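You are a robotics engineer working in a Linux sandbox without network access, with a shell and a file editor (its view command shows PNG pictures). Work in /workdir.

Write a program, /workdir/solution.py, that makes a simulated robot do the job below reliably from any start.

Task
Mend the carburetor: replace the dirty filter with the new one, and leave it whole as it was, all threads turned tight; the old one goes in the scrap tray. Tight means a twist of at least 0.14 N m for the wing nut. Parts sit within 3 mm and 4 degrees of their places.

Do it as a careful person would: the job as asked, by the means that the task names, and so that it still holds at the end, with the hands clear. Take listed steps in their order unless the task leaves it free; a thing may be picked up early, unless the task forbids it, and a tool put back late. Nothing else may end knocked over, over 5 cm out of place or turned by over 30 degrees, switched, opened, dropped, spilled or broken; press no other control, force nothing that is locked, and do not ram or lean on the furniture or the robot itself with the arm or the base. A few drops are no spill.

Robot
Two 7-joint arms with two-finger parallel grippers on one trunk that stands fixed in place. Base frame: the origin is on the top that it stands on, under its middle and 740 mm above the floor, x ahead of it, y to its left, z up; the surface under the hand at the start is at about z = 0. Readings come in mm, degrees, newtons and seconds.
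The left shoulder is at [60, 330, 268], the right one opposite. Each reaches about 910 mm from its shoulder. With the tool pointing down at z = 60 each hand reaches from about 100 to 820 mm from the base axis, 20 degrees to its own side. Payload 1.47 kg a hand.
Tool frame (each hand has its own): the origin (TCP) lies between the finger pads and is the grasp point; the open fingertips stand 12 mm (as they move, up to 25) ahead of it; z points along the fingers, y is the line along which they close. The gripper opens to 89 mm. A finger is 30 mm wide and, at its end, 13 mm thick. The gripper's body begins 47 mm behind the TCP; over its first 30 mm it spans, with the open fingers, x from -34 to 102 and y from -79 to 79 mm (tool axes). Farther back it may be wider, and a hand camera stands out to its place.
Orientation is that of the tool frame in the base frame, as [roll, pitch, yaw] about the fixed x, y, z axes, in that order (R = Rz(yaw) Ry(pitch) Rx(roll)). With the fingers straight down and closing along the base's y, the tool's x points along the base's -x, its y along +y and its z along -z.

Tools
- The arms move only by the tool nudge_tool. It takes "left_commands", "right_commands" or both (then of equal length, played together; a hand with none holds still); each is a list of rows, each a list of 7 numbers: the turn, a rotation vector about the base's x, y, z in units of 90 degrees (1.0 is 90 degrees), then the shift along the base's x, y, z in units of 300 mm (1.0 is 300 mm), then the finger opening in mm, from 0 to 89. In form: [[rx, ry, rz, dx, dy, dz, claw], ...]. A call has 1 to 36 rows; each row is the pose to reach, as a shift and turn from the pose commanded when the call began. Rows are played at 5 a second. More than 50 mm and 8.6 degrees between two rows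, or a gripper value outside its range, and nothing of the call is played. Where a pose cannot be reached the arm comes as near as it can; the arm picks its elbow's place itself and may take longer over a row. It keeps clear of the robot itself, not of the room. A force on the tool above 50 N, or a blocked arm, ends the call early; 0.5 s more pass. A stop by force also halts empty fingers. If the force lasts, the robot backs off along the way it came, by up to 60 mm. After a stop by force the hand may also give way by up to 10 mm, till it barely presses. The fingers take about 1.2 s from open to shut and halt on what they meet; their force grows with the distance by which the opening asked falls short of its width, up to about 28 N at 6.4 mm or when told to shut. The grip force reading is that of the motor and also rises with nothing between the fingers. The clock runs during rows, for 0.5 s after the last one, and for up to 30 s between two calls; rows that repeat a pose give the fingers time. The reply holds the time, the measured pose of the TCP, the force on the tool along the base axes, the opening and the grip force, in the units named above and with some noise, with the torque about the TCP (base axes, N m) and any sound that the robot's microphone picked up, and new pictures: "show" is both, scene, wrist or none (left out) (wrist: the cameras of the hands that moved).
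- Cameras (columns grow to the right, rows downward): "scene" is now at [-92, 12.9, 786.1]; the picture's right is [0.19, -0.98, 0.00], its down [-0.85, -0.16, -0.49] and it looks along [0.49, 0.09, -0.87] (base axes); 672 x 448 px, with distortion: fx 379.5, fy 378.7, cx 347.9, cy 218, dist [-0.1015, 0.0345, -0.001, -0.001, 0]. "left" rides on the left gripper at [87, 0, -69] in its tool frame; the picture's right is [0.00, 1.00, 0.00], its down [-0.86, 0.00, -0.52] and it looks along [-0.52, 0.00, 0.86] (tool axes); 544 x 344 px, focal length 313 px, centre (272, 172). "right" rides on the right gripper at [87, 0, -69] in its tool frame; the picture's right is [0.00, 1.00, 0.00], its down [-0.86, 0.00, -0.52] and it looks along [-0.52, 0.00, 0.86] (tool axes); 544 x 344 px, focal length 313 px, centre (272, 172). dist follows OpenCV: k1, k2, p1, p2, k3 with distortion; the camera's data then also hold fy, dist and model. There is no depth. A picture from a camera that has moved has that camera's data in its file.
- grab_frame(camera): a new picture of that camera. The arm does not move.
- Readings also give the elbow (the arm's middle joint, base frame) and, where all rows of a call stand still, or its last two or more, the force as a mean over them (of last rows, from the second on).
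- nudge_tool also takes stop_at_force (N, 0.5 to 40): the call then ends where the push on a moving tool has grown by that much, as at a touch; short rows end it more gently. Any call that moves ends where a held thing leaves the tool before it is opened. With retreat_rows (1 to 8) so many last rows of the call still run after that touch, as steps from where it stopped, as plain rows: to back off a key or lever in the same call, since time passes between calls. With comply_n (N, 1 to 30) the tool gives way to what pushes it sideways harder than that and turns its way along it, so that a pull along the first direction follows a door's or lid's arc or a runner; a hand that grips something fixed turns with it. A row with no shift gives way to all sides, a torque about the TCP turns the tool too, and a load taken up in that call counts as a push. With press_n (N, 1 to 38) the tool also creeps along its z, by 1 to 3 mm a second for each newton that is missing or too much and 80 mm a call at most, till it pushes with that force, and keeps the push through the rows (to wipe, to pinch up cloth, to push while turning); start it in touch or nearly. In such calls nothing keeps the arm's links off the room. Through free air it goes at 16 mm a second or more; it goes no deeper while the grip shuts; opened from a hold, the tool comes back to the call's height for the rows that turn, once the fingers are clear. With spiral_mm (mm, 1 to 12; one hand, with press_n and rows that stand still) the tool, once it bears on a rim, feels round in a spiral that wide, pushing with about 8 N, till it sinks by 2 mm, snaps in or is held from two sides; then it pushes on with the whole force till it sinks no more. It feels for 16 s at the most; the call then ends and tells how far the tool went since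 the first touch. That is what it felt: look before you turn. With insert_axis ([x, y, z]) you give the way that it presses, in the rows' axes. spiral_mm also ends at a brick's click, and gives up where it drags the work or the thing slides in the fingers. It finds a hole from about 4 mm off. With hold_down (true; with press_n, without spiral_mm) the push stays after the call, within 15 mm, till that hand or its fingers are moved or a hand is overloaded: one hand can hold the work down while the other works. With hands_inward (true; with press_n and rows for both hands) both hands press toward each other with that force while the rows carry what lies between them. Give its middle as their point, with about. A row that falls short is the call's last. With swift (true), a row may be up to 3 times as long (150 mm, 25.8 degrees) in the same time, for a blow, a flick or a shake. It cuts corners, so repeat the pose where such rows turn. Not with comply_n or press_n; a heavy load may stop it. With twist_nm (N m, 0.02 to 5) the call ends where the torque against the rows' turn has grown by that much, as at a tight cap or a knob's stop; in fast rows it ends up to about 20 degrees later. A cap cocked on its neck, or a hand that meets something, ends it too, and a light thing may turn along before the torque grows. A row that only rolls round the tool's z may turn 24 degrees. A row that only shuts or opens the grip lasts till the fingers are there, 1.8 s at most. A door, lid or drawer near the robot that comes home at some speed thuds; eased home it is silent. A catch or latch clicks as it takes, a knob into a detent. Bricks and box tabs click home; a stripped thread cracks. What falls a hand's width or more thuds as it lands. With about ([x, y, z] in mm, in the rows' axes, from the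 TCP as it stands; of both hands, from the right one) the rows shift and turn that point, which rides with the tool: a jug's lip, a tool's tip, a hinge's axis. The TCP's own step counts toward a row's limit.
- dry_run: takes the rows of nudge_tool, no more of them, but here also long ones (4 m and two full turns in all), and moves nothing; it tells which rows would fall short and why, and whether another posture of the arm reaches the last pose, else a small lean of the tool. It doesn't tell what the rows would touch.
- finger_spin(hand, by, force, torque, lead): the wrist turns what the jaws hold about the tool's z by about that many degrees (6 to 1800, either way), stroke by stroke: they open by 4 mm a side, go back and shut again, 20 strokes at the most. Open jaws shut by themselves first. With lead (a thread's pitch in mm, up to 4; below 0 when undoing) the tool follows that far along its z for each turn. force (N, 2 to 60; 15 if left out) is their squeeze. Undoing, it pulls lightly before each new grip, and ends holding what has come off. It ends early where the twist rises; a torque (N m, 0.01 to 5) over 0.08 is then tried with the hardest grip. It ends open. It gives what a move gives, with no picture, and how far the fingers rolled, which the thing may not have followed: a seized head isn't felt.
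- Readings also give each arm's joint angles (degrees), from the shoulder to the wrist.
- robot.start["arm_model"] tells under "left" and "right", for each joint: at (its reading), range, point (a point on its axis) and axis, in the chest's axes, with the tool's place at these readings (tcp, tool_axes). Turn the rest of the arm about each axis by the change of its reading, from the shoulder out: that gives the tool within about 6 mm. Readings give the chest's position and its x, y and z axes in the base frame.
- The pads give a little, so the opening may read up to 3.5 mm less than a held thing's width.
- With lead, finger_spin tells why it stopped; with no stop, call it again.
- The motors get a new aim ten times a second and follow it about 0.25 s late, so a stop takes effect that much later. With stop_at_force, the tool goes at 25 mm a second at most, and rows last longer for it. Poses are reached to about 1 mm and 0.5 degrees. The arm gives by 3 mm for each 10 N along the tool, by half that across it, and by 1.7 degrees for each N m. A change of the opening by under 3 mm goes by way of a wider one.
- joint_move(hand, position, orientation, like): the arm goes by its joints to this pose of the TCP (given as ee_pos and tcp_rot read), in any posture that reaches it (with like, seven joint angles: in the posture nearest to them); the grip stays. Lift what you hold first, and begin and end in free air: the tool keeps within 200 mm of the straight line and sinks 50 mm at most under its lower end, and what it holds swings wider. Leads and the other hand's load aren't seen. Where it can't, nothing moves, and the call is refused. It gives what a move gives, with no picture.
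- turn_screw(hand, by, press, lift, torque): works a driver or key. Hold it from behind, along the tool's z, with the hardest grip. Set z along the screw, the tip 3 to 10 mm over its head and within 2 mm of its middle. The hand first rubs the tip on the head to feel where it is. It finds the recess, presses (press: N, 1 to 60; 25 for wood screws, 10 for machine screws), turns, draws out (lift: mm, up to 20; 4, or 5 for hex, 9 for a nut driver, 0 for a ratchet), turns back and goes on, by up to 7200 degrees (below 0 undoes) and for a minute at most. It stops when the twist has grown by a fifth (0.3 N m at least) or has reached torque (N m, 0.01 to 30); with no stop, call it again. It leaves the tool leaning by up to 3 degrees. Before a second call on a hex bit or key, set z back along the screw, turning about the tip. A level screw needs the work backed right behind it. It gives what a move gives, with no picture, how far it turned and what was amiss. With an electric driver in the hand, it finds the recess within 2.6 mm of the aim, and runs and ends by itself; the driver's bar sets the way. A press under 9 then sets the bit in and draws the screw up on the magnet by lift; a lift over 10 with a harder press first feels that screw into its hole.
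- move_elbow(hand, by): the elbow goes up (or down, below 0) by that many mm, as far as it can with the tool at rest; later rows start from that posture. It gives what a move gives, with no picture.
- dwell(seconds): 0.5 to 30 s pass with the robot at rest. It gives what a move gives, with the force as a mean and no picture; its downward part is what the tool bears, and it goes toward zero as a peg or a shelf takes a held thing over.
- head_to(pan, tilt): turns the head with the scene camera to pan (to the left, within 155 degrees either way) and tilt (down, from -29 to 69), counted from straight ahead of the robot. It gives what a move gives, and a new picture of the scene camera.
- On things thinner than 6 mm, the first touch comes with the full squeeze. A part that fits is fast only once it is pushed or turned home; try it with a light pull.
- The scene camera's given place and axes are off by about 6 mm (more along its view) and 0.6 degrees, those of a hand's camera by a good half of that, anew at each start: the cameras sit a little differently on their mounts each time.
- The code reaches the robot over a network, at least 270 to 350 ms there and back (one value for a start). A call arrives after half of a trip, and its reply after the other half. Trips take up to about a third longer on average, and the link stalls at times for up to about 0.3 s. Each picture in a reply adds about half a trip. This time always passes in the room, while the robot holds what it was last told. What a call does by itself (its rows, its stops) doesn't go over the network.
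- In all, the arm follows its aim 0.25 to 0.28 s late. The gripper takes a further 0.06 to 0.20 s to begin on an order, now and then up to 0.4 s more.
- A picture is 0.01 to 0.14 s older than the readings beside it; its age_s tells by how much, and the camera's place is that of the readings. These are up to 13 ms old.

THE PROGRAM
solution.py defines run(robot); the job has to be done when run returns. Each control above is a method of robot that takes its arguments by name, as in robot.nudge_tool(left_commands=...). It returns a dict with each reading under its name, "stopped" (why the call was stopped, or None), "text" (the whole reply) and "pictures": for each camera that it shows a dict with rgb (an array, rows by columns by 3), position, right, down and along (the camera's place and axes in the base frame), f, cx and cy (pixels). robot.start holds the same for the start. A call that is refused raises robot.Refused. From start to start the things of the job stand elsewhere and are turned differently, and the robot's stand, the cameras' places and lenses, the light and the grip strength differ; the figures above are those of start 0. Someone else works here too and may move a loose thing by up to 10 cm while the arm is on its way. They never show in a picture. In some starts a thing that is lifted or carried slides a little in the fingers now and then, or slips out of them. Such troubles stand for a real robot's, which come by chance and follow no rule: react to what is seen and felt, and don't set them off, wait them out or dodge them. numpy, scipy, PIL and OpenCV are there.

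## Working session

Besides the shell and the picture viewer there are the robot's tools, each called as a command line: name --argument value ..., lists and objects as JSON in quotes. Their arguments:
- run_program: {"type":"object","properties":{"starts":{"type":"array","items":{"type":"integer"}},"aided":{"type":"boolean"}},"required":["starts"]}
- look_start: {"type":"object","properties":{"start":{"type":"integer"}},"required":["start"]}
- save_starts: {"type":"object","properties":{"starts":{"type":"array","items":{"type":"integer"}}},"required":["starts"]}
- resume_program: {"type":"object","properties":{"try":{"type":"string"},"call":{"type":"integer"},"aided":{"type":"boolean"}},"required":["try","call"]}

Start 0 reads:
t: 0.0
left_ee_pos: [302.2, 249.1, 474.9]
left_tcp_rot: [180.0, 0.0, -180.0]
left_force: [0.5, -0.8, -1.0]
left_moment: [-0.01, 0.0, 0.01]
left_gripper_width: 88.6
left_gripper_force: 0.2
left_joint angles: [78.6, -44.0, -27.2, 104.2, -20.5, 115.0, -130.6]
left_elbow: [50.5, 501.4, 511.9]
right_ee_pos: [318.0, -40.1, 384.9]
right_tcp_rot: [-180.0, 0.0, 180.0]
right_force: [0.7, 0.5, 0.6]
right_moment: [0.01, 0.0, 0.0]
right_gripper_width: 88.9
right_gripper_force: 0.1
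right_joint angles: [42.9, -16.5, 4.5, 108.0, 1.3, 88.4, -132.9]
right_elbow: [35.1, -351.2, 562.7]
chest position: [0.1, -0.0, 268.0]
chest axes: [[1.0, 0.0, 0.0], [0.0, 1.0, 0.0], [0.0, 0.0, 1.0]]
head pan, tilt: [10.7, 60.3]
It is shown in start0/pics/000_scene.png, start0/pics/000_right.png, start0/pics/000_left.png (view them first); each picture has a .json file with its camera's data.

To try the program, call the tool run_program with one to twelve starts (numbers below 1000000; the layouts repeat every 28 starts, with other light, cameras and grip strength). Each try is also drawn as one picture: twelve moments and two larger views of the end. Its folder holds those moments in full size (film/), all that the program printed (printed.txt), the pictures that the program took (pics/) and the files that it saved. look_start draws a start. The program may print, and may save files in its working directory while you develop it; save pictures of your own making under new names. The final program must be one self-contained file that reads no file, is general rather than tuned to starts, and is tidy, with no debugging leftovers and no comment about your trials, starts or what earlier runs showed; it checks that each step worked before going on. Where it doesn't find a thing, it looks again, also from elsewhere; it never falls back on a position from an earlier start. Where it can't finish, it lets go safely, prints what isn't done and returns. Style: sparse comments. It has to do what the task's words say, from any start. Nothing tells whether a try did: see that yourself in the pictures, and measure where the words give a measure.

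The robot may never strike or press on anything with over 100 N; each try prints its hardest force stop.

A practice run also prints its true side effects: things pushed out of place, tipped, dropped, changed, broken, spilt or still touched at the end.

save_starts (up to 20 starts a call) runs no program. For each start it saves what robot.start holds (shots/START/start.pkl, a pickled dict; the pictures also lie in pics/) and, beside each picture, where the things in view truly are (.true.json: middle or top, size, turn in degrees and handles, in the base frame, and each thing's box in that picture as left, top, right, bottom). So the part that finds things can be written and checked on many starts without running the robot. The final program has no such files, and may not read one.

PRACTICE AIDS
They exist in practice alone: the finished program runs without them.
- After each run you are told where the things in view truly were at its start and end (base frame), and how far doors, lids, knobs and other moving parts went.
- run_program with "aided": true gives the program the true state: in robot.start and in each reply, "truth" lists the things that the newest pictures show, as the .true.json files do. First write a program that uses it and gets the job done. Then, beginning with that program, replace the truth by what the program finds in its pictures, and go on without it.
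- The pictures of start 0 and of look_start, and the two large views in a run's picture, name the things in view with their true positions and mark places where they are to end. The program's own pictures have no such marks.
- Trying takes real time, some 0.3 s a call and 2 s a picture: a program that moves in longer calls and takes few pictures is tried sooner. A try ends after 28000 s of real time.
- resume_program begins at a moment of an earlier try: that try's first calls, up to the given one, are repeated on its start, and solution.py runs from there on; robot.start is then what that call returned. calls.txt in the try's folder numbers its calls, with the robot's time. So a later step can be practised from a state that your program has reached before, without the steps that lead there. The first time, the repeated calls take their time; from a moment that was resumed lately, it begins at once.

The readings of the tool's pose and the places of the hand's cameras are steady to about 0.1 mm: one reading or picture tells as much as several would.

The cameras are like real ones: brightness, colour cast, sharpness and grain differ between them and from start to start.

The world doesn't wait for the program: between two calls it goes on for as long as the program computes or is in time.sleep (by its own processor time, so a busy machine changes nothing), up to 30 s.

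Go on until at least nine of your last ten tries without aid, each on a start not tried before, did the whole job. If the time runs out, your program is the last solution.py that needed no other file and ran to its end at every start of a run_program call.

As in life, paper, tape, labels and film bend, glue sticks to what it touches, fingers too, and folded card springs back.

```bash
cd /workdir; ls -laR . | head -50; cat start0/pics/*.json; nproc; free -g; python3 -c "import cv2, numpy, scipy; print(cv2.__version__, numpy.__version__, scipy.__version__)"
```

```text
.:
total 16
drwxr-xr-x  4 agent agent 4096 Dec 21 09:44 .
drwxr-xr-x 22 root  root  4096 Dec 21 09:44 ..
drwxr-xr-x  2 agent agent 4096 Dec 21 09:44 pics
drwxr-xr-x  3 agent agent 4096 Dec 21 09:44 start0

./pics:
total 8
drwxr-xr-x 2 agent agent 4096 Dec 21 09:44 .
drwxr-xr-x 4 agent agent 4096 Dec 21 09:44 ..

./start0:
total 12
drwxr-xr-x 3 agent agent 4096 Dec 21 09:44 .
drwxr-xr-x 4 agent agent 4096 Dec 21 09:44 ..
drwxr-xr-x 2 agent agent 4096 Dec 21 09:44 pics

./start0/pics:
total 808
drwxr-xr-x 2 agent agent   4096 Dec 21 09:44 .
drwxr-xr-x 3 agent agent   4096 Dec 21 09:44 ..
-rw-r--r-- 1 agent agent    188 Jan  1  1970 000_left.json
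-rw-r--r-- 1 agent agent 219761 Jan  1  1970 000_left.png
-rw-r--r-- 1 agent agent    193 Jan  1  1970 000_right.json
-rw-r--r-- 1 agent agent 216325 Jan  1  1970 000_right.png
-rw-r--r-- 1 agent agent    270 Jan  1  1970 000_scene.json
-rw-r--r-- 1 agent agent 366422 Jan  1  1970 000_scene.png
{"position": [215.9, 249.0, 544.3], "right": [0.0002, 1.0, 0.0003], "down": [0.856, -0.0004, 0.517], "along": [0.517, 0.0002, -0.856], "f": 313.0, "cx": 272.0, "cy": 172.0, "age_s": 0.048}{"position": [231.6, -40.8, 453.9], "right": [0.0007, 1.0, 0.0002], "down": [0.8559, -0.0007, 0.5171], "along": [0.5171, -0.0001, -0.8559], "f": 313.0, "cx": 272.0, "cy": 172.0, "age_s": 0.016}{"position": [-92.0, 12.9, 786.1], "right": [0.1864, -0.9825, 0.0], "down": [-0.8538, -0.162, -0.4948], "along": [0.4861, 0.0922, -0.869], "f": 379.5, "cx": 347.9, "cy": 218.0, "fy": 378.7, "dist": [-0.1015, 0.0345, -0.001, -0.001, 0], "model": "radial", "age_s": 0.039}2
               total        used        free      shared  buff/cache   available
Mem:               3           0           3           0           0           3
Swap:              0           0           0
4.12.0 2.3.5 1.16.1
```

View /workdir/start0/pics/000_scene.png

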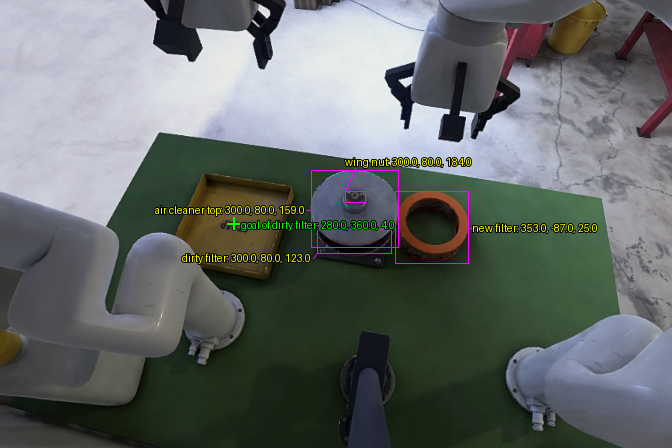

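View /workdir/start0/pics/000_right.png

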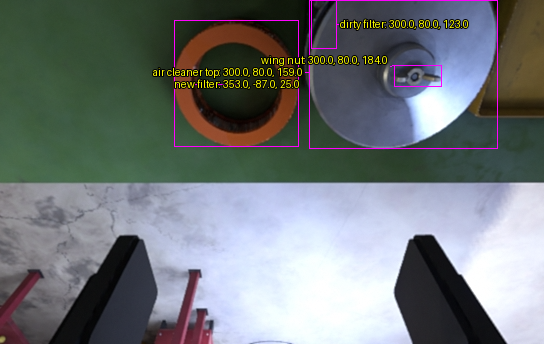

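View /workdir/start0/pics/000_left.png

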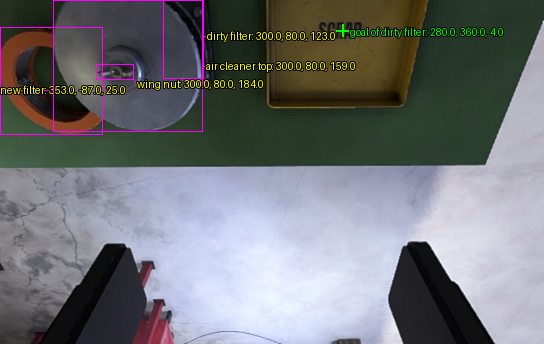

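save_starts --starts '[0,1,2,3,4,5,6,7,8,9,10,11,12,13,14,15,16,17,18,19]'

```text
shots/0: start.pkl, pics/000_scene.true.json, pics/000_right.true.json, pics/000_left.true.json
shots/1: start.pkl, pics/000_scene.true.json, pics/000_right.true.json, pics/000_left.true.json
shots/2: start.pkl, pics/000_scene.true.json, pics/000_right.true.json, pics/000_left.true.json
shots/3: start.pkl, pics/000_scene.true.json, pics/000_right.true.json, pics/000_left.true.json
shots/4: start.pkl, pics/000_scene.true.json, pics/000_right.true.json, pics/000_left.true.json
shots/5: start.pkl, pics/000_scene.true.json, pics/000_right.true.json, pics/000_left.true.json
shots/6: start.pkl, pics/000_scene.true.json, pics/000_right.true.json, pics/000_left.true.json
shots/7: start.pkl, pics/000_scene.true.json, pics/000_right.true.json, pics/000_left.true.json
shots/8: start.pkl, pics/000_scene.true.json, pics/000_right.true.json, pics/000_left.true.json
shots/9: start.pkl, pics/000_scene.true.json, pics/000_right.true.json, pics/000_left.true.json
shots/10: start.pkl, pics/000_scene.true.json, pics/000_right.true.json, pics/000_left.true.json
shots/11: start.pkl, pics/000_scene.true.json, pics/000_right.true.json, pics/000_left.true.json
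shots/12: start.pkl, pics/000_scene.true.json, pics/000_right.true.json, pics/000_left.true.json
shots/13: start.pkl, pics/000_scene.true.json, pics/000_right.true.json, pics/000_left.true.json
shots/14: start.pkl, pics/000_scene.true.json, pics/000_right.true.json, pics/000_left.true.json
shots/15: start.pkl, pics/000_scene.true.json, pics/000_right.true.json, pics/000_left.true.json
shots/16: start.pkl, pics/000_scene.true.json, pics/000_right.true.json, pics/000_left.true.json
shots/17: start.pkl, pics/000_scene.true.json, pics/000_right.true.json, pics/000_left.true.json
shots/18: start.pkl, pics/000_scene.true.json, pics/000_right.true.json, pics/000_left.true.json
shots/19: start.pkl, pics/000_scene.true.json, pics/000_right.true.json, pics/000_left.true.json
```

look_start --start 1

```text
t: 0.0
left_ee_pos: [319.8, 226.0, 475.9]
left_tcp_rot: [-180.0, 0.0, 180.0]
left_force: [-0.3, -0.1, 0.2]
left_moment: [0.0, -0.03, 0.0]
left_gripper_width: 88.6
left_gripper_force: 0.0
left_joint angles: [69.2, -35.9, -25.3, 102.0, -15.5, 110.5, -137.2]
left_elbow: [33.4, 463.7, 534.3]
right_ee_pos: [383.5, -78.7, 469.1]
right_tcp_rot: [180.0, 0.0, 180.0]
right_force: [0.3, -0.6, -0.2]
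right_moment: [0.0, -0.01, 0.01]
right_gripper_width: 88.7
right_gripper_force: 0.1
right_joint angles: [34.0, -7.0, 3.4, 84.3, 0.4, 102.6, -142.5]
right_elbow: [72.4, -317.3, 566.7]
chest position: [-0.0, 0.1, 267.9]
chest axes: [[1.0, -0.0002, 0.0], [0.0002, 1.0, 0.0], [0.0, 0.0, 1.0]]
head pan, tilt: [-0.8, 61.9]
pictures: runs/002_start1/pics/000_scene.png, runs/002_start1/pics/000_right.png, runs/002_start1/pics/000_left.png
```

```bash
cd /workdir; cat shots/0/pics/000_scene.true.json; echo; cat shots/1/pics/000_scene.true.json; echo; python3 -c "
import pickle
s=pickle.load(open('shots/0/start.pkl','rb'))
for k,v in s.items():
    if k=='pictures':
        for c,p in v.items():
            print(c,{a:(b if a!='rgb' else b.shape) for a,b in p.items()})
    else: print(k,repr(v))
"
```

```text
{"time_s": 0.0, "things": [{"name": "new filter", "centre": [353.0, -87.0, 25.0], "size": [158.0, 158.0, 50.0], "yaw": -36.0, "tilt": 0, "foot_top_z": [0.0, 50.0], "box": [395, 191, 468, 263]}, {"name": "air cleaner top", "centre": [300.0, 80.0, 159.0], "size": [172.0, 172.0, 31.0], "yaw": 90.0, "tilt": 0, "foot_top_z": [143.0, 174.0], "box": [311, 170, 398, 247]}, {"name": "wing nut", "centre": [300.0, 80.0, 184.0], "size": [38.0, 14.0, 19.0], "yaw": 90.0, "tilt": 0, "foot_top_z": [174.0, 193.0], "box": [345, 191, 365, 202]}, {"name": "dirty filter", "centre": [300.0, 80.0, 123.0], "size": [158.0, 158.0, 50.0], "yaw": 90.0, "tilt": 0, "foot_top_z": [98.0, 148.0], "box": [317, 229, 391, 253]}, {"name": "air scrap", "top": [280.0, 360.0, 4.0], "size": [224.0, 224.0], "yaw": 90.0}]}
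{"time_s": 0.0, "things": [{"name": "new filter", "centre": [249.0, -228.0, 25.0], "size": [158.0, 158.0, 50.0], "yaw": -10.0, "tilt": 0, "foot_top_z": [0.0, 50.0], "box": [410, 205, 487, 280]}, {"name": "air cleaner top", "centre": [300.0, 30.0, 159.0], "size": [172.0, 172.0, 31.0], "yaw": 90.0, "tilt": 0, "foot_top_z": [143.0, 174.0], "box": [285, 158, 372, 234]}, {"name": "wing nut", "centre": [300.0, 30.0, 184.0], "size": [38.0, 14.0, 19.0], "yaw": 90.0, "tilt": 0, "foot_top_z": [174.0, 193.0], "box": [317, 179, 337, 189]}, {"name": "dirty filter", "centre": [300.0, 30.0, 123.0], "size": [158.0, 158.0, 50.0], "yaw": 90.0, "tilt": 0, "foot_top_z": [98.0, 148.0], "box": [294, 213, 367, 241]}, {"name": "air scrap", "top": [280.0, 310.0, 4.0], "size": [224.0, 224.0], "yaw": 90.0}]}
stopped None
text 't: 0.0\nleft_ee_pos: [302.2, 249.1, 474.9]\nleft_tcp_rot: [180.0, 0.0, -180.0]\nleft_force: [0.5, -0.8, -1.0]\nleft_moment: [-0.01, 0.0, 0.01]\nleft_gripper_width: 88.6\nleft_gripper_force: 0.2\nleft_joint angles: [78.6, -44.0, -27.2, 104.2, -20.5, 115.0, -130.6]\nleft_elbow: [50.5, 501.4, 511.9]\nright_ee_pos: [318.0, -40.1, 384.9]\nright_tcp_rot: [-180.0, 0.0, 180.0]\nright_force: [0.7, 0.5, 0.6]\nright_moment: [0.01, 0.0, 0.0]\nright_gripper_width: 88.9\nright_gripper_force: 0.1\nright_joint angles: [42.9, -16.5, 4.5, 108.0, 1.3, 88.4, -132.9]\nright_elbow: [35.1, -351.2, 562.7]\nchest position: [0.1, -0.0, 268.0]\nchest axes: [[1.0, 0.0, 0.0], [0.0, 1.0, 0.0], [0.0, 0.0, 1.0]]\nhead pan, tilt: [10.7, 60.3]'
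t 0.0
left_ee_pos [302.2, 249.1, 474.9]
left_tcp_rot [180.0, 0.0, -180.0]
left_force [0.5, -0.8, -1.0]
left_moment [-0.01, 0.0, 0.01]
left_gripper_width 88.6
left_gripper_force 0.2
left_joint angles [78.6, -44.0, -27.2, 104.2, -20.5, 115.0, -130.6]
left_elbow [50.5, 501.4, 511.9]
right_ee_pos [318.0, -40.1, 384.9]
right_tcp_rot [-180.0, 0.0, 180.0]
right_force [0.7, 0.5, 0.6]
right_moment [0.01, 0.0, 0.0]
right_gripper_width 88.9
right_gripper_force 0.1
right_joint angles [42.9, -16.5, 4.5, 108.0, 1.3, 88.4, -132.9]
right_elbow [35.1, -351.2, 562.7]
chest position [0.1, -0.0, 268.0]
chest axes [[1.0, 0.0, 0.0], [0.0, 1.0, 0.0], [0.0, 0.0, 1.0]]
head pan, tilt [10.7, 60.3]
scene {'position': array([-92. ,  12.9, 786.1]), 'right': array([ 0.1864, -0.9825,  0.    ]), 'down': array([-0.8538, -0.162 , -0.4948]), 'along': array([ 0.4861,  0.0922, -0.869 ]), 'f': 379.5, 'cx': 347.9, 'cy': 218.0, 'fy': 378.7, 'dist': array([-0.1015,  0.0345, -0.001 , -0.001 ,  0.    ]), 'model': 'radial', 'age_s': 0.039, 'rgb': (448, 672, 3)}
right {'position': array([231.6, -40.8, 453.9]), 'right': array([7.e-04, 1.e+00, 2.e-04]), 'down': array([ 8.559e-01, -7.000e-04,  5.171e-01]), 'along': array([ 5.171e-01, -1.000e-04, -8.559e-01]), 'f': 313.0, 'cx': 272.0, 'cy': 172.0, 'age_s': 0.016, 'rgb': (344, 544, 3)}
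left {'position': array([215.9, 249. , 544.3]), 'right': array([2.e-04, 1.e+00, 3.e-04]), 'down': array([ 8.56e-01, -4.00e-04,  5.17e-01]), 'along': array([ 5.17e-01,  2.00e-04, -8.56e-01]), 'f': 313.0, 'cx': 272.0, 'cy': 172.0, 'age_s': 0.048, 'rgb': (344, 544, 3)}
arm_model {'left': {'at': [78.64, -44.03, -27.22, 104.23, -20.51, 115.0, -130.62], 'range': [[-175.0, 175.0], [-116.0, 118.0], [-175.0, 175.0], [-3.0, 181.0], [-175.0, 175.0], [-95.0, 178.0], [-175.0, 175.0]], 'point': [[60.0, 330.0, 0.0], [60.0, 330.0, 0.0], [19.9, 529.6, 210.7], [50.1, 501.5, 243.2], [252.9, 306.8, 453.6], [252.9, 306.8, 453.6], [302.4, 249.2, 356.6]], 'axis': [[0.0, 0.0, -1.0], [0.9804, 0.1969, 0.0], [0.1369, -0.6814, -0.719], [0.8071, 0.4975, -0.3179], [-0.5903, 0.6878, -0.4224], [0.7589, 0.6512, -0.0004], [0.0004, 0.0001, 1.0]], 'slides': [False, False, False, False, False, False, False], 'tcp': [302.3, 249.1, 206.8], 'tool_axes': [[-1.0, -0.0001, 0.0004], [-0.0001, 1.0, -0.0001], [-0.0004, -0.0001, -1.0]]}, 'right': {'at': [42.88, -16.51, 4.46, 108.03, 1.27, 88.43, -132.88], 'range': [[-175.0, 175.0], [-116.0, 118.0], [-175.0, 175.0], [-3.0, 181.0], [-175.0, 175.0], [-95.0, 178.0], [-175.0, 175.0]], 'point': [[60.0, -330.0, 0.0], [60.0, -330.0, 0.0], [-1.0, -386.7, 281.0], [33.0, -349.5, 295.8], [266.2, -95.9, 363.9], [266.2, -95.9, 363.9], [317.9, -40.2, 266.9]], 'axis': [[0.0, 0.0, 1.0], [-0.6804, 0.7328, 0.0], [-0.2083, -0.1934, 0.9588], [-0.733, 0.6799, -0.0221], [0.6803, 0.7325, -0.0274], [-0.7327, 0.6805, 0.0], [0.0, 0.0, -1.0]], 'slides': [False, False, False, False, False, False, False], 'tcp': [317.9, -40.2, 117.1], 'tool_axes': [[-1.0, 0.0001, 0.0], [0.0001, 1.0, 0.0], [0.0, 0.0, -1.0]]}}
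```

save_starts --starts '[20,21,22,23,24,25,26,27,28,29,30,31,32,33,34,35,36,37,38,39]'

```text
shots/20: start.pkl, pics/000_scene.true.json, pics/000_right.true.json, pics/000_left.true.json
shots/21: start.pkl, pics/000_scene.true.json, pics/000_right.true.json, pics/000_left.true.json
shots/22: start.pkl, pics/000_scene.true.json, pics/000_right.true.json, pics/000_left.true.json
shots/23: start.pkl, pics/000_scene.true.json, pics/000_right.true.json, pics/000_left.true.json
shots/24: start.pkl, pics/000_scene.true.json, pics/000_right.true.json, pics/000_left.true.json
shots/25: start.pkl, pics/000_scene.true.json, pics/000_right.true.json, pics/000_left.true.json
shots/26: start.pkl, pics/000_scene.true.json, pics/000_right.true.json, pics/000_left.true.json
shots/27: start.pkl, pics/000_scene.true.json, pics/000_right.true.json, pics/000_left.true.json
shots/28: start.pkl, pics/000_scene.true.json, pics/000_right.true.json, pics/000_left.true.json
shots/29: start.pkl, pics/000_scene.true.json, pics/000_right.true.json, pics/000_left.true.json
shots/30: start.pkl, pics/000_scene.true.json, pics/000_right.true.json, pics/000_left.true.json
shots/31: start.pkl, pics/000_scene.true.json, pics/000_right.true.json, pics/000_left.true.json
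shots/32: start.pkl, pics/000_scene.true.json, pics/000_right.true.json, pics/000_left.true.json
shots/33: start.pkl, pics/000_scene.true.json, pics/000_right.true.json, pics/000_left.true.json
shots/34: start.pkl, pics/000_scene.true.json, pics/000_right.true.json, pics/000_left.true.json
shots/35: start.pkl, pics/000_scene.true.json, pics/000_right.true.json, pics/000_left.true.json
shots/36: start.pkl, pics/000_scene.true.json, pics/000_right.true.json, pics/000_left.true.json
shots/37: start.pkl, pics/000_scene.true.json, pics/000_right.true.json, pics/000_left.true.json
shots/38: start.pkl, pics/000_scene.true.json, pics/000_right.true.json, pics/000_left.true.json
shots/39: start.pkl, pics/000_scene.true.json, pics/000_right.true.json, pics/000_left.true.json
```

View /workdir/runs/002_start1/pics/000_scene.png

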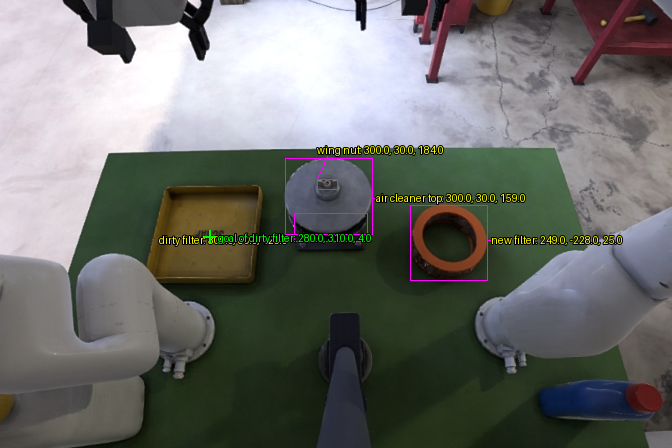

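```bash
cd /workdir; python3 -c "
import json,pickle
for i in range(40):
    d=json.load(open(f'shots/{i}/pics/000_scene.true.json'))
    s=pickle.load(open(f'shots/{i}/start.pkl','rb'))
    print(i, ' | '.join(f\"{t['name'][:9]} {[int(x) for x in t.get('centre',t.get('top'))]} {[int(x) for x in t['size']]} {int(t['yaw'])}\" for t in d['things']))
print()
for i in range(40):
    s=pickle.load(open(f'shots/{i}/start.pkl','rb'))
    print(i, s['left_ee_pos'], s['left_tcp_rot'], s['right_ee_pos'], s['right_tcp_rot'], s['head pan, tilt'], s['chest position'], s['pictures']['scene']['position'], s['pictures']['scene']['f'], s['pictures']['left']['f'], s['pictures']['right']['f'], list(s['pictures']['left'].keys())[7:])
"
mkdir -p dev; python3 -c "
import pickle,cv2,numpy as np
for b in range(0,28,12):
    ims=[]
    for i in range(b,b+12):
        s=pickle.load(open(f'shots/{i}/start.pkl','rb'))
        im=s['pictures']['scene']['rgb'][:,:,::-1].copy()
        cv2.putText(im,str(i),(10,30),0,1,(0,0,255),2)
        ims.append(im)
    cv2.imwrite(f'dev/m{b}.png',np.vstack([np.hstack(ims[r*3:r*3+3]) for r in range(4)]))
"
```

```text
0 new filte [353, -87, 25] [158, 158, 50] -36 | air clean [300, 80, 159] [172, 172, 31] 90 | wing nut [300, 80, 184] [38, 14, 19] 90 | dirty fil [300, 80, 123] [158, 158, 50] 90 | air scrap [280, 360, 4] [224, 224] 90
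1 new filte [249, -228, 25] [158, 158, 50] -10 | air clean [300, 30, 159] [172, 172, 31] 90 | wing nut [300, 30, 184] [38, 14, 19] 90 | dirty fil [300, 30, 123] [158, 158, 50] 90 | air scrap [280, 310, 4] [224, 224] 90
2 new filte [201, -141, 25] [158, 158, 50] 35 | air clean [300, 130, 159] [172, 172, 31] 90 | wing nut [300, 130, 184] [38, 14, 19] 90 | dirty fil [300, 130, 123] [158, 158, 50] 90 | air scrap [280, 410, 4] [224, 224] 90 | scrap tra [280, 410, 18] [230, 230, 35] 90
3 new filte [292, -227, 25] [158, 158, 50] -101 | air clean [300, 30, 159] [172, 172, 31] 90 | wing nut [300, 30, 184] [38, 14, 19] 90 | dirty fil [300, 30, 123] [158, 158, 50] 90 | air scrap [280, 310, 4] [224, 224] 90 | scrap tra [280, 310, 18] [230, 230, 35] 90
4 new filte [285, -148, 25] [158, 158, 50] 154 | air clean [300, 30, 159] [172, 172, 31] 90 | wing nut [300, 30, 184] [38, 14, 19] 90 | dirty fil [300, 30, 123] [158, 158, 50] 90 | air scrap [280, 310, 4] [224, 224] 90 | scrap tra [280, 310, 18] [230, 230, 35] 90
5 new filte [282, -168, 25] [158, 158, 50] 86 | air clean [300, 30, 159] [172, 172, 31] 90 | wing nut [300, 30, 184] [38, 14, 19] 90 | dirty fil [300, 30, 123] [158, 158, 50] 90 | air scrap [280, 310, 4] [224, 224] 90 | scrap tra [280, 310, 18] [230, 230, 35] 90
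6 new filte [216, -120, 25] [158, 158, 50] 53 | air clean [300, 130, 159] [172, 172, 31] 90 | wing nut [300, 130, 184] [38, 14, 19] 90 | dirty fil [300, 130, 123] [158, 158, 50] 90 | air scrap [280, 410, 4] [224, 224] 90 | scrap tra [280, 410, 18] [230, 230, 35] 90
7 new filte [208, -161, 25] [158, 158, 50] 51 | air clean [300, 130, 159] [172, 172, 31] 90 | wing nut [300, 130, 184] [38, 14, 19] 90 | dirty fil [300, 130, 123] [158, 158, 50] 90 | air scrap [280, 410, 4] [224, 224] 90
8 new filte [302, -143, 25] [158, 158, 50] 64 | air clean [300, 80, 159] [172, 172, 31] 90 | wing nut [300, 80, 184] [38, 14, 19] 90 | dirty fil [300, 80, 123] [158, 158, 50] 90 | air scrap [280, 360, 4] [224, 224] 90 | scrap tra [280, 360, 18] [230, 230, 35] 90
9 new filte [180, -174, 25] [158, 158, 50] 90 | air clean [300, 130, 159] [172, 172, 31] 90 | wing nut [300, 130, 184] [38, 14, 19] 90 | dirty fil [300, 130, 123] [158, 158, 50] 90 | air scrap [280, 410, 4] [224, 224] 90 | scrap tra [280, 410, 18] [230, 230, 35] 90
10 new filte [351, -178, 25] [158, 158, 50] 148 | air clean [300, 30, 159] [172, 172, 31] 90 | wing nut [300, 30, 184] [38, 14, 19] 90 | dirty fil [300, 30, 123] [158, 158, 50] 90 | air scrap [280, 310, 4] [224, 224] 90 | scrap tra [280, 310, 18] [230, 230, 35] 90
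11 new filte [307, -162, 25] [158, 158, 50] 150 | air clean [300, 80, 159] [172, 172, 31] 90 | wing nut [300, 80, 184] [38, 14, 19] 90 | dirty fil [300, 80, 123] [158, 158, 50] 90 | air scrap [280, 360, 4] [224, 224] 90
12 new filte [323, -172, 25] [158, 158, 50] -104 | air clean [300, 30, 159] [172, 172, 31] 90 | wing nut [300, 30, 184] [38, 14, 19] 90 | dirty fil [300, 30, 123] [158, 158, 50] 90 | air scrap [280, 310, 4] [224, 224] 90
13 new filte [329, -165, 25] [158, 158, 50] -77 | air clean [300, 30, 159] [172, 172, 31] 90 | wing nut [300, 30, 184] [38, 14, 19] 90 | dirty fil [300, 30, 123] [158, 158, 50] 90 | air scrap [280, 310, 4] [224, 224] 90
14 new filte [238, -242, 25] [158, 158, 50] 151 | air clean [300, 30, 159] [172, 172, 31] 90 | wing nut [300, 30, 184] [38, 14, 19] 90 | dirty fil [300, 30, 123] [158, 158, 50] 90 | air scrap [280, 310, 4] [224, 224] 90
15 new filte [309, -193, 25] [158, 158, 50] -65 | air clean [300, 30, 159] [172, 172, 31] 90 | wing nut [300, 30, 184] [38, 14, 19] 90 | dirty fil [300, 30, 123] [158, 158, 50] 90 | air scrap [280, 310, 4] [224, 224] 90 | scrap tra [280, 310, 18] [230, 230, 35] 90
16 new filte [368, -196, 25] [158, 158, 50] -109 | air clean [300, 30, 159] [172, 172, 31] 90 | wing nut [300, 30, 184] [38, 14, 19] 90 | dirty fil [300, 30, 123] [158, 158, 50] 90 | air scrap [280, 310, 4] [224, 224] 90
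17 new filte [354, -144, 25] [158, 158, 50] 41 | air clean [300, 30, 159] [172, 172, 31] 90 | wing nut [300, 30, 184] [38, 14, 19] 90 | dirty fil [300, 30, 123] [158, 158, 50] 90 | air scrap [280, 310, 4] [224, 224] 90
18 new filte [325, -187, 25] [158, 158, 50] 55 | air clean [300, 80, 159] [172, 172, 31] 90 | wing nut [300, 80, 184] [38, 14, 19] 90 | dirty fil [300, 80, 123] [158, 158, 50] 90 | air scrap [280, 360, 4] [224, 224] 90 | scrap tra [280, 360, 18] [230, 230, 35] 90
19 new filte [334, -272, 25] [158, 158, 50] -30 | air clean [300, 30, 159] [172, 172, 31] 90 | wing nut [300, 30, 184] [38, 14, 19] 90 | dirty fil [300, 30, 123] [158, 158, 50] 90 | air scrap [280, 310, 4] [224, 224] 90
20 new filte [209, -193, 25] [158, 158, 50] -90 | air clean [300, 30, 159] [172, 172, 31] 90 | wing nut [300, 30, 184] [38, 14, 19] 90 | dirty fil [300, 30, 123] [158, 158, 50] 90 | air scrap [280, 310, 4] [224, 224] 90 | scrap tra [280, 310, 18] [230, 230, 35] 90
21 new filte [296, -294, 25] [158, 158, 50] -161 | air clean [300, 30, 159] [172, 172, 31] 90 | wing nut [300, 30, 184] [38, 14, 19] 90 | dirty fil [300, 30, 123] [158, 158, 50] 90 | air scrap [280, 310, 4] [224, 224] 90 | scrap tra [280, 310, 18] [230, 230, 35] 90
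22 new filte [167, -151, 25] [158, 158, 50] 141 | air clean [300, 130, 159] [172, 172, 31] 90 | wing nut [300, 130, 184] [38, 14, 19] 90 | dirty fil [300, 130, 123] [158, 158, 50] 90 | air scrap [280, 410, 4] [224, 224] 90 | scrap tra [280, 410, 18] [230, 230, 35] 90
23 new filte [326, -239, 25] [158, 158, 50] -39 | air clean [300, 30, 159] [172, 172, 31] 90 | wing nut [300, 30, 184] [38, 14, 19] 90 | dirty fil [300, 30, 123] [158, 158, 50] 90 | air scrap [280, 310, 4] [224, 224] 90 | scrap tra [280, 310, 18] [230, 230, 35] 90
24 new filte [310, -204, 25] [158, 158, 50] 29 | air clean [300, 30, 159] [172, 172, 31] 90 | wing nut [300, 30, 184] [38, 14, 19] 90 | dirty fil [300, 30, 123] [158, 158, 50] 90 | air scrap [280, 310, 4] [224, 224] 90
25 new filte [370, -288, 25] [158, 158, 50] -95 | air clean [300, 30, 159] [172, 172, 31] 90 | wing nut [300, 30, 184] [38, 14, 19] 90 | dirty fil [300, 30, 123] [158, 158, 50] 90 | air scrap [280, 310, 4] [224, 224] 90
26 new filte [133, -163, 25] [158, 158, 50] -102 | air clean [300, 30, 159] [172, 172, 31] 90 | wing nut [300, 30, 184] [38, 14, 19] 90 | dirty fil [300, 30, 123] [158, 158, 50] 90 | air scrap [280, 310, 4] [224, 224] 90
27 new filte [392, -186, 25] [158, 158, 50] -178 | air clean [300, 80, 159] [172, 172, 31] 90 | wing nut [300, 80, 184] [38, 14, 19] 90 | dirty fil [300, 80, 123] [158, 158, 50] 90 | air scrap [280, 360, 4] [224, 224] 90 | scrap tra [280, 360, 18] [230, 230, 35] 90
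28 new filte [353, -87, 25] [158, 158, 50] -36 | air clean [300, 80, 159] [172, 172, 31] 90 | wing nut [300, 80, 184] [38, 14, 19] 90 | dirty fil [300, 80, 123] [158, 158, 50] 90 | air scrap [280, 360, 4] [224, 224] 90 | scrap tra [280, 360, 18] [230, 230, 35] 90
29 new filte [249, -228, 25] [158, 158, 50] -10 | air clean [300, 30, 159] [172, 172, 31] 90 | wing nut [300, 30, 184] [38, 14, 19] 90 | dirty fil [300, 30, 123] [158, 158, 50] 90 | air scrap [280, 310, 4] [224, 224] 90 | scrap tra [280, 310, 18] [230, 230, 35] 90
30 new filte [201, -141, 25] [158, 158, 50] 35 | air clean [300, 130, 159] [172, 172, 31] 90 | wing nut [300, 130, 184] [38, 14, 19] 90 | dirty fil [300, 130, 123] [158, 158, 50] 90 | air scrap [280, 410, 4] [224, 224] 90 | scrap tra [280, 410, 18] [230, 230, 35] 90
31 new filte [292, -227, 25] [158, 158, 50] -101 | air clean [300, 30, 159] [172, 172, 31] 90 | wing nut [300, 30, 184] [38, 14, 19] 90 | dirty fil [300, 30, 123] [158, 158, 50] 90 | air scrap [280, 310, 4] [224, 224] 90 | scrap tra [280, 310, 18] [230, 230, 35] 90
32 new filte [285, -148, 25] [158, 158, 50] 154 | air clean [300, 30, 159] [172, 172, 31] 90 | wing nut [300, 30, 184] [38, 14, 19] 90 | dirty fil [300, 30, 123] [158, 158, 50] 90 | air scrap [280, 310, 4] [224, 224] 90
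33 new filte [282, -168, 25] [158, 158, 50] 86 | air clean [300, 30, 159] [172, 172, 31] 90 | wing nut [300, 30, 184] [38, 14, 19] 90 | dirty fil [300, 30, 123] [158, 158, 50] 90 | air scrap [280, 310, 4] [224, 224] 90 | scrap tra [280, 310, 18] [230, 230, 35] 90
34 new filte [216, -120, 25] [158, 158, 50] 53 | air clean [300, 130, 159] [172, 172, 31] 90 | wing nut [300, 130, 184] [38, 14, 19] 90 | dirty fil [300, 130, 123] [158, 158, 50] 90 | scrap tra [280, 410, 18] [230, 230, 35] 90
35 new filte [208, -161, 25] [158, 158, 50] 51 | air clean [300, 130, 159] [172, 172, 31] 90 | wing nut [300, 130, 184] [38, 14, 19] 90 | dirty fil [300, 130, 123] [158, 158, 50] 90 | air scrap [280, 410, 4] [224, 224] 90 | scrap tra [280, 410, 18] [230, 230, 35] 90
36 new filte [302, -143, 25] [158, 158, 50] 64 | air clean [300, 80, 159] [172, 172, 31] 90 | wing nut [300, 80, 184] [38, 14, 19] 90 | dirty fil [300, 80, 123] [158, 158, 50] 90 | air scrap [280, 360, 4] [224, 224] 90
37 new filte [180, -174, 25] [158, 158, 50] 90 | air clean [300, 130, 159] [172, 172, 31] 90 | wing nut [300, 130, 184] [38, 14, 19] 90 | dirty fil [300, 130, 123] [158, 158, 50] 90 | scrap tra [280, 410, 18] [230, 230, 35] 90
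38 new filte [351, -178, 25] [158, 158, 50] 148 | air clean [300, 30, 159] [172, 172, 31] 90 | wing nut [300, 30, 184] [38, 14, 19] 90 | dirty fil [300, 30, 123] [158, 158, 50] 90 | air scrap [280, 310, 4] [224, 224] 90 | scrap tra [280, 310, 18] [230, 230, 35] 90
39 new filte [307, -162, 25] [158, 158, 50] 150 | air clean [300, 80, 159] [172, 172, 31] 90 | wing nut [300, 80, 184] [38, 14, 19] 90 | dirty fil [300, 80, 123] [158, 158, 50] 90 | air scrap [280, 360, 4] [224, 224] 90 | scrap tra [280, 360, 18] [230, 230, 35] 90

0 [302.2, 249.1, 474.9] [180.0, 0.0, -180.0] [318.0, -40.1, 384.9] [-180.0, 0.0, 180.0] [10.7, 60.3] [0.1, -0.0, 268.0] [-92.   12.9 786.1] 379.5 313.0 313.0 ['age_s', 'rgb']
1 [319.8, 226.0, 475.9] [-180.0, 0.0, 180.0] [383.5, -78.7, 469.1] [180.0, 0.0, 180.0] [-0.8, 61.9] [-0.0, 0.1, 267.9] [-92.7  -0.9 784.3] 380.6 313.0 313.0 ['age_s', 'rgb']
2 [428.4, 489.0, 380.6] [180.0, 0.0, 180.0] [317.6, 42.0, 424.2] [-180.0, 0.0, -180.0] [12.9, 63.9] [0.1, -0.1, 267.9] [-97.   14.3 781.9] 389.8 313.0 313.0 ['age_s', 'rgb']
3 [351.3, 173.3, 370.0] [180.0, 0.0, -180.0] [375.1, -112.3, 419.5] [-180.0, 0.0, 180.0] [10.4, 62.0] [0.1, 0.1, 268.1] [-94.   12.1 784.1] 337.3 313.0 313.0 ['age_s', 'rgb']
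4 [328.9, 212.8, 411.9] [180.0, 0.0, -180.0] [456.4, -77.1, 417.0] [-180.0, 0.0, 180.0] [11.6, 68.8] [-0.0, -0.0, 267.8] [-103.1   11.7  776.8] 358.8 313.0 313.0 ['age_s', 'rgb']
5 [373.2, 273.7, 382.5] [-180.0, 0.0, -180.0] [386.4, -64.0, 477.3] [180.0, 0.0, 180.0] [15.5, 62.8] [-0.1, 0.0, 268.0] [-96.4  17.6 783.1] 371.5 313.0 313.0 ['age_s', 'rgb']
6 [337.5, 369.6, 423.9] [-180.0, 0.0, -180.0] [317.6, 41.5, 402.0] [-180.0, 0.0, 180.0] [11.9, 63.9] [-0.1, -0.0, 268.0] [-96.8  13.3 781.9] 385.1 313.0 313.0 ['age_s', 'rgb']
7 [252.1, 299.8, 476.9] [-180.0, 0.0, -180.0] [391.2, -21.5, 422.2] [-180.0, 0.0, 180.0] [14.7, 64.5] [0.1, 0.1, 268.1] [-98.3  16.2 781.2] 390.3 313.0 313.0 ['age_s', 'rgb']
8 [363.2, 286.6, 377.2] [180.0, 0.0, -180.0] [319.3, -24.1, 401.2] [-180.0, 0.0, 180.0] [17.6, 63.3] [0.2, 0.0, 268.0] [-97.6  19.8 782.6] 317.4 313.0 313.0 ['age_s', 'rgb']
9 [450.1, 435.0, 405.9] [180.0, 0.0, -180.0] [318.0, 40.0, 407.2] [-180.0, 0.0, 180.0] [9.4, 63.6] [0.0, -0.1, 268.1] [-95.8  10.6 782.3] 311.8 313.0 313.0 ['age_s', 'rgb']
10 [342.7, 189.2, 430.3] [180.0, 0.0, -180.0] [378.8, -99.6, 396.0] [180.0, 0.0, -180.0] [9.0, 58.3] [0.1, -0.1, 268.1] [-89.2  11.3 788.6] 293.1 313.0 313.0 ['age_s', 'rgb']
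11 [321.4, 223.9, 469.3] [-180.0, 0.0, -180.0] [391.4, -15.2, 418.5] [-180.0, 0.0, -180.0] [16.8, 63.2] [0.1, 0.1, 267.9] [-97.3  18.9 782.7] 354.7 313.0 313.0 ['age_s', 'rgb']
12 [349.8, 175.7, 438.1] [180.0, 0.0, -180.0] [377.2, -104.9, 472.3] [180.0, 0.0, -180.0] [6.1, 61.3] [0.0, -0.1, 268.1] [-92.4   7.2 784.9] 352.7 313.0 313.0 ['age_s', 'rgb']
13 [325.1, 218.7, 458.1] [180.0, 0.0, 180.0] [380.0, -94.3, 455.6] [180.0, 0.0, -180.0] [3.6, 61.6] [0.0, 0.0, 268.0] [-92.6   4.2 784.5] 322.4 313.0 313.0 ['age_s', 'rgb']
14 [391.5, 247.0, 451.9] [-180.0, 0.0, 180.0] [365.1, -141.8, 436.8] [180.0, 0.0, 180.0] [5.4, 68.8] [-0.1, -0.1, 267.8] [-102.2    5.5  776.7] 327.6 313.0 313.0 ['age_s', 'rgb']
15 [375.8, 270.3, 439.6] [180.0, 0.0, -180.0] [385.8, -67.3, 468.0] [-180.0, 0.0, -180.0] [9.3, 61.8] [-0.1, 0.0, 268.1] [-93.5  10.9 784.4] 300.6 313.0 313.0 ['age_s', 'rgb']
16 [354.5, 166.5, 457.3] [180.0, 0.0, -180.0] [375.4, -111.5, 431.2] [180.0, 0.0, -180.0] [2.0, 61.7] [-0.1, -0.1, 268.0] [-92.6   2.3 784.4] 383.9 313.0 313.0 ['age_s', 'rgb']
17 [328.4, 213.6, 462.2] [-180.0, 0.0, 180.0] [371.0, -124.8, 385.5] [-180.0, 0.0, -180.0] [15.8, 61.8] [0.2, 0.0, 268.0] [-95.2  18.3 784.4] 386.5 313.0 313.0 ['age_s', 'rgb']
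18 [328.1, 213.9, 419.2] [180.0, 0.0, 180.0] [391.2, -18.1, 403.2] [180.0, 0.0, -180.0] [12.3, 61.6] [0.0, 0.3, 268.0] [-94.   14.4 784.6] 361.0 313.0 313.0 ['age_s', 'rgb']
19 [332.0, 208.0, 463.2] [180.0, 0.0, -180.0] [373.9, -116.8, 437.7] [180.0, 0.0, -180.0] [-2.3, 61.3] [0.1, -0.0, 268.2] [-92.1  -2.7 785. ] 345.2 313.0 313.0 ['age_s', 'rgb']
20 [347.4, 181.3, 383.7] [180.0, 0.0, -180.0] [370.0, -128.5, 455.7] [-180.0, 0.0, -180.0] [11.5, 63.9] [0.2, 0.2, 268.0] [-96.7  13.  781.9] 285.8 313.0 313.0 ['age_s', 'rgb']
21 [344.3, 186.6, 381.6] [180.0, 0.0, -180.0] [375.0, -112.4, 424.4] [-180.0, 0.0, 180.0] [-5.5, 61.5] [0.1, -0.2, 267.9] [-92.5  -6.5 784.8] 331.6 313.0 313.0 ['age_s', 'rgb']
22 [335.3, 318.2, 389.9] [-179.9, 0.1, 179.9] [320.4, 5.3, 447.1] [180.0, 0.0, -180.0] [12.6, 65.7] [-0.0, 0.1, 267.9] [-99.2  13.5 779.9] 316.1 313.0 313.0 ['age_s', 'rgb']
23 [346.5, 182.2, 418.8] [-180.0, 0.0, 180.0] [364.9, -141.6, 457.8] [-180.0, 0.0, -180.0] [1.1, 61.4] [0.0, -0.1, 268.0] [-92.1   1.3 784.9] 285.5 313.0 313.0 ['age_s', 'rgb']
24 [330.6, 209.9, 449.5] [-180.0, 0.0, 180.0] [382.5, -83.6, 416.0] [180.0, 0.0, -180.0] [6.3, 61.4] [-0.1, -0.1, 268.0] [-92.6   7.4 784.8] 325.8 313.0 313.0 ['age_s', 'rgb']
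25 [395.7, 240.3, 450.6] [180.0, 0.0, 180.0] [360.2, -153.3, 422.0] [-180.0, 0.0, -180.0] [8.8, 60.8] [0.1, -0.1, 268.2] [-92.2  10.5 785.6] 347.1 313.0 313.0 ['age_s', 'rgb']
26 [329.0, 212.2, 444.3] [-180.0, 0.0, -180.0] [317.5, -43.7, 377.9] [180.0, 0.0, 180.0] [5.9, 62.0] [0.1, 0.0, 267.9] [-93.2   6.9 784.2] 326.2 313.0 313.0 ['age_s', 'rgb']
27 [354.3, 297.7, 374.8] [-180.0, 0.0, 180.0] [390.0, -35.7, 419.5] [-180.0, 0.0, 180.0] [11.3, 60.0] [0.0, -0.0, 268.1] [-91.8  13.6 786.5] 305.7 313.0 313.0 ['age_s', 'rgb']
28 [329.2, 325.2, 406.4] [-180.0, 0.0, -180.0] [456.0, -80.0, 370.4] [180.0, 0.0, 180.0] [11.3, 59.3] [-0.0, 0.0, 268.1] [-90.9  13.9 787.3] 295.5 313.0 313.0 ['age_s', 'rgb']
29 [336.2, 200.8, 422.0] [179.9, 0.1, -180.0] [373.8, -116.8, 475.6] [180.0, 0.0, 180.0] [14.2, 60.7] [-0.1, 0.1, 267.8] [-93.4  16.9 785.6] 304.9 313.0 313.0 ['age_s', 'rgb']
30 [413.6, 491.6, 405.0] [-180.0, 0.0, 180.0] [320.4, -4.2, 470.6] [-180.0, 0.0, -180.0] [18.0, 65.4] [-0.0, 0.1, 267.9] [-100.5   19.3  780.2] 321.4 313.0 313.0 ['age_s', 'rgb']
31 [351.9, 171.7, 369.8] [-180.0, 0.0, 180.0] [365.8, -139.9, 475.1] [-180.0, 0.0, 180.0] [7.7, 60.3] [0.0, -0.0, 268.0] [-91.4   9.3 786.1] 309.9 313.0 313.0 ['age_s', 'rgb']
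32 [339.7, 195.0, 459.0] [-180.0, 0.0, 180.0] [382.4, -84.1, 463.1] [-180.0, 0.0, 180.0] [1.1, 61.6] [0.0, 0.1, 268.0] [-92.4   1.3 784.7] 294.4 313.0 313.0 ['age_s', 'rgb']
33 [313.9, 234.0, 380.5] [-180.0, 0.0, -180.0] [372.0, -122.4, 463.1] [-180.0, 0.0, -180.0] [11.8, 61.7] [-0.1, -0.1, 268.1] [-94.   13.8 784.5] 357.8 313.0 313.0 ['age_s', 'rgb']
34 [368.4, 476.4, 440.1] [-180.0, 0.0, -180.0] [462.3, -21.5, 384.5] [180.0, 0.0, 180.0] [20.0, 64.9] [-0.1, 0.2, 268.0] [-100.4   21.6  780.9] 327.3 313.0 313.0 ['age_s', 'rgb']
35 [330.4, 324.0, 384.4] [-180.0, 0.0, 179.9] [320.1, -12.0, 460.5] [180.0, 0.0, -180.0] [16.6, 65.2] [0.1, -0.0, 268.0] [-99.7  18.  780.6] 318.3 313.0 313.0 ['age_s', 'rgb']
36 [296.1, 256.5, 466.6] [180.0, 0.0, -180.0] [386.5, -63.1, 477.8] [-180.0, 0.0, -180.0] [20.8, 63.6] [-0.2, -0.1, 268.1] [-99.2  23.  782.3] 315.1 313.0 313.0 ['age_s', 'rgb']
37 [426.2, 482.1, 376.8] [180.0, 0.0, 180.0] [462.9, 6.3, 372.8] [-180.0, 0.0, -180.0] [10.2, 63.8] [-0.1, -0.3, 267.9] [-96.2  11.5 782.1] 325.7 313.0 313.0 ['age_s', 'rgb']
38 [404.2, 225.9, 423.2] [180.0, 0.0, -180.0] [379.1, -98.2, 455.9] [180.0, 0.0, 180.0] [16.6, 63.2] [0.0, -0.2, 268.2] [-97.2  18.8 782.6] 283.2 313.0 313.0 ['age_s', 'rgb']
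39 [326.1, 216.7, 398.5] [180.0, 0.0, 180.0] [391.7, -10.5, 403.0] [180.0, 0.0, 180.0] [15.4, 62.9] [0.1, -0.1, 268.0] [-96.5  17.6 783. ] 369.0 313.0 313.0 ['age_s', 'rgb']
```

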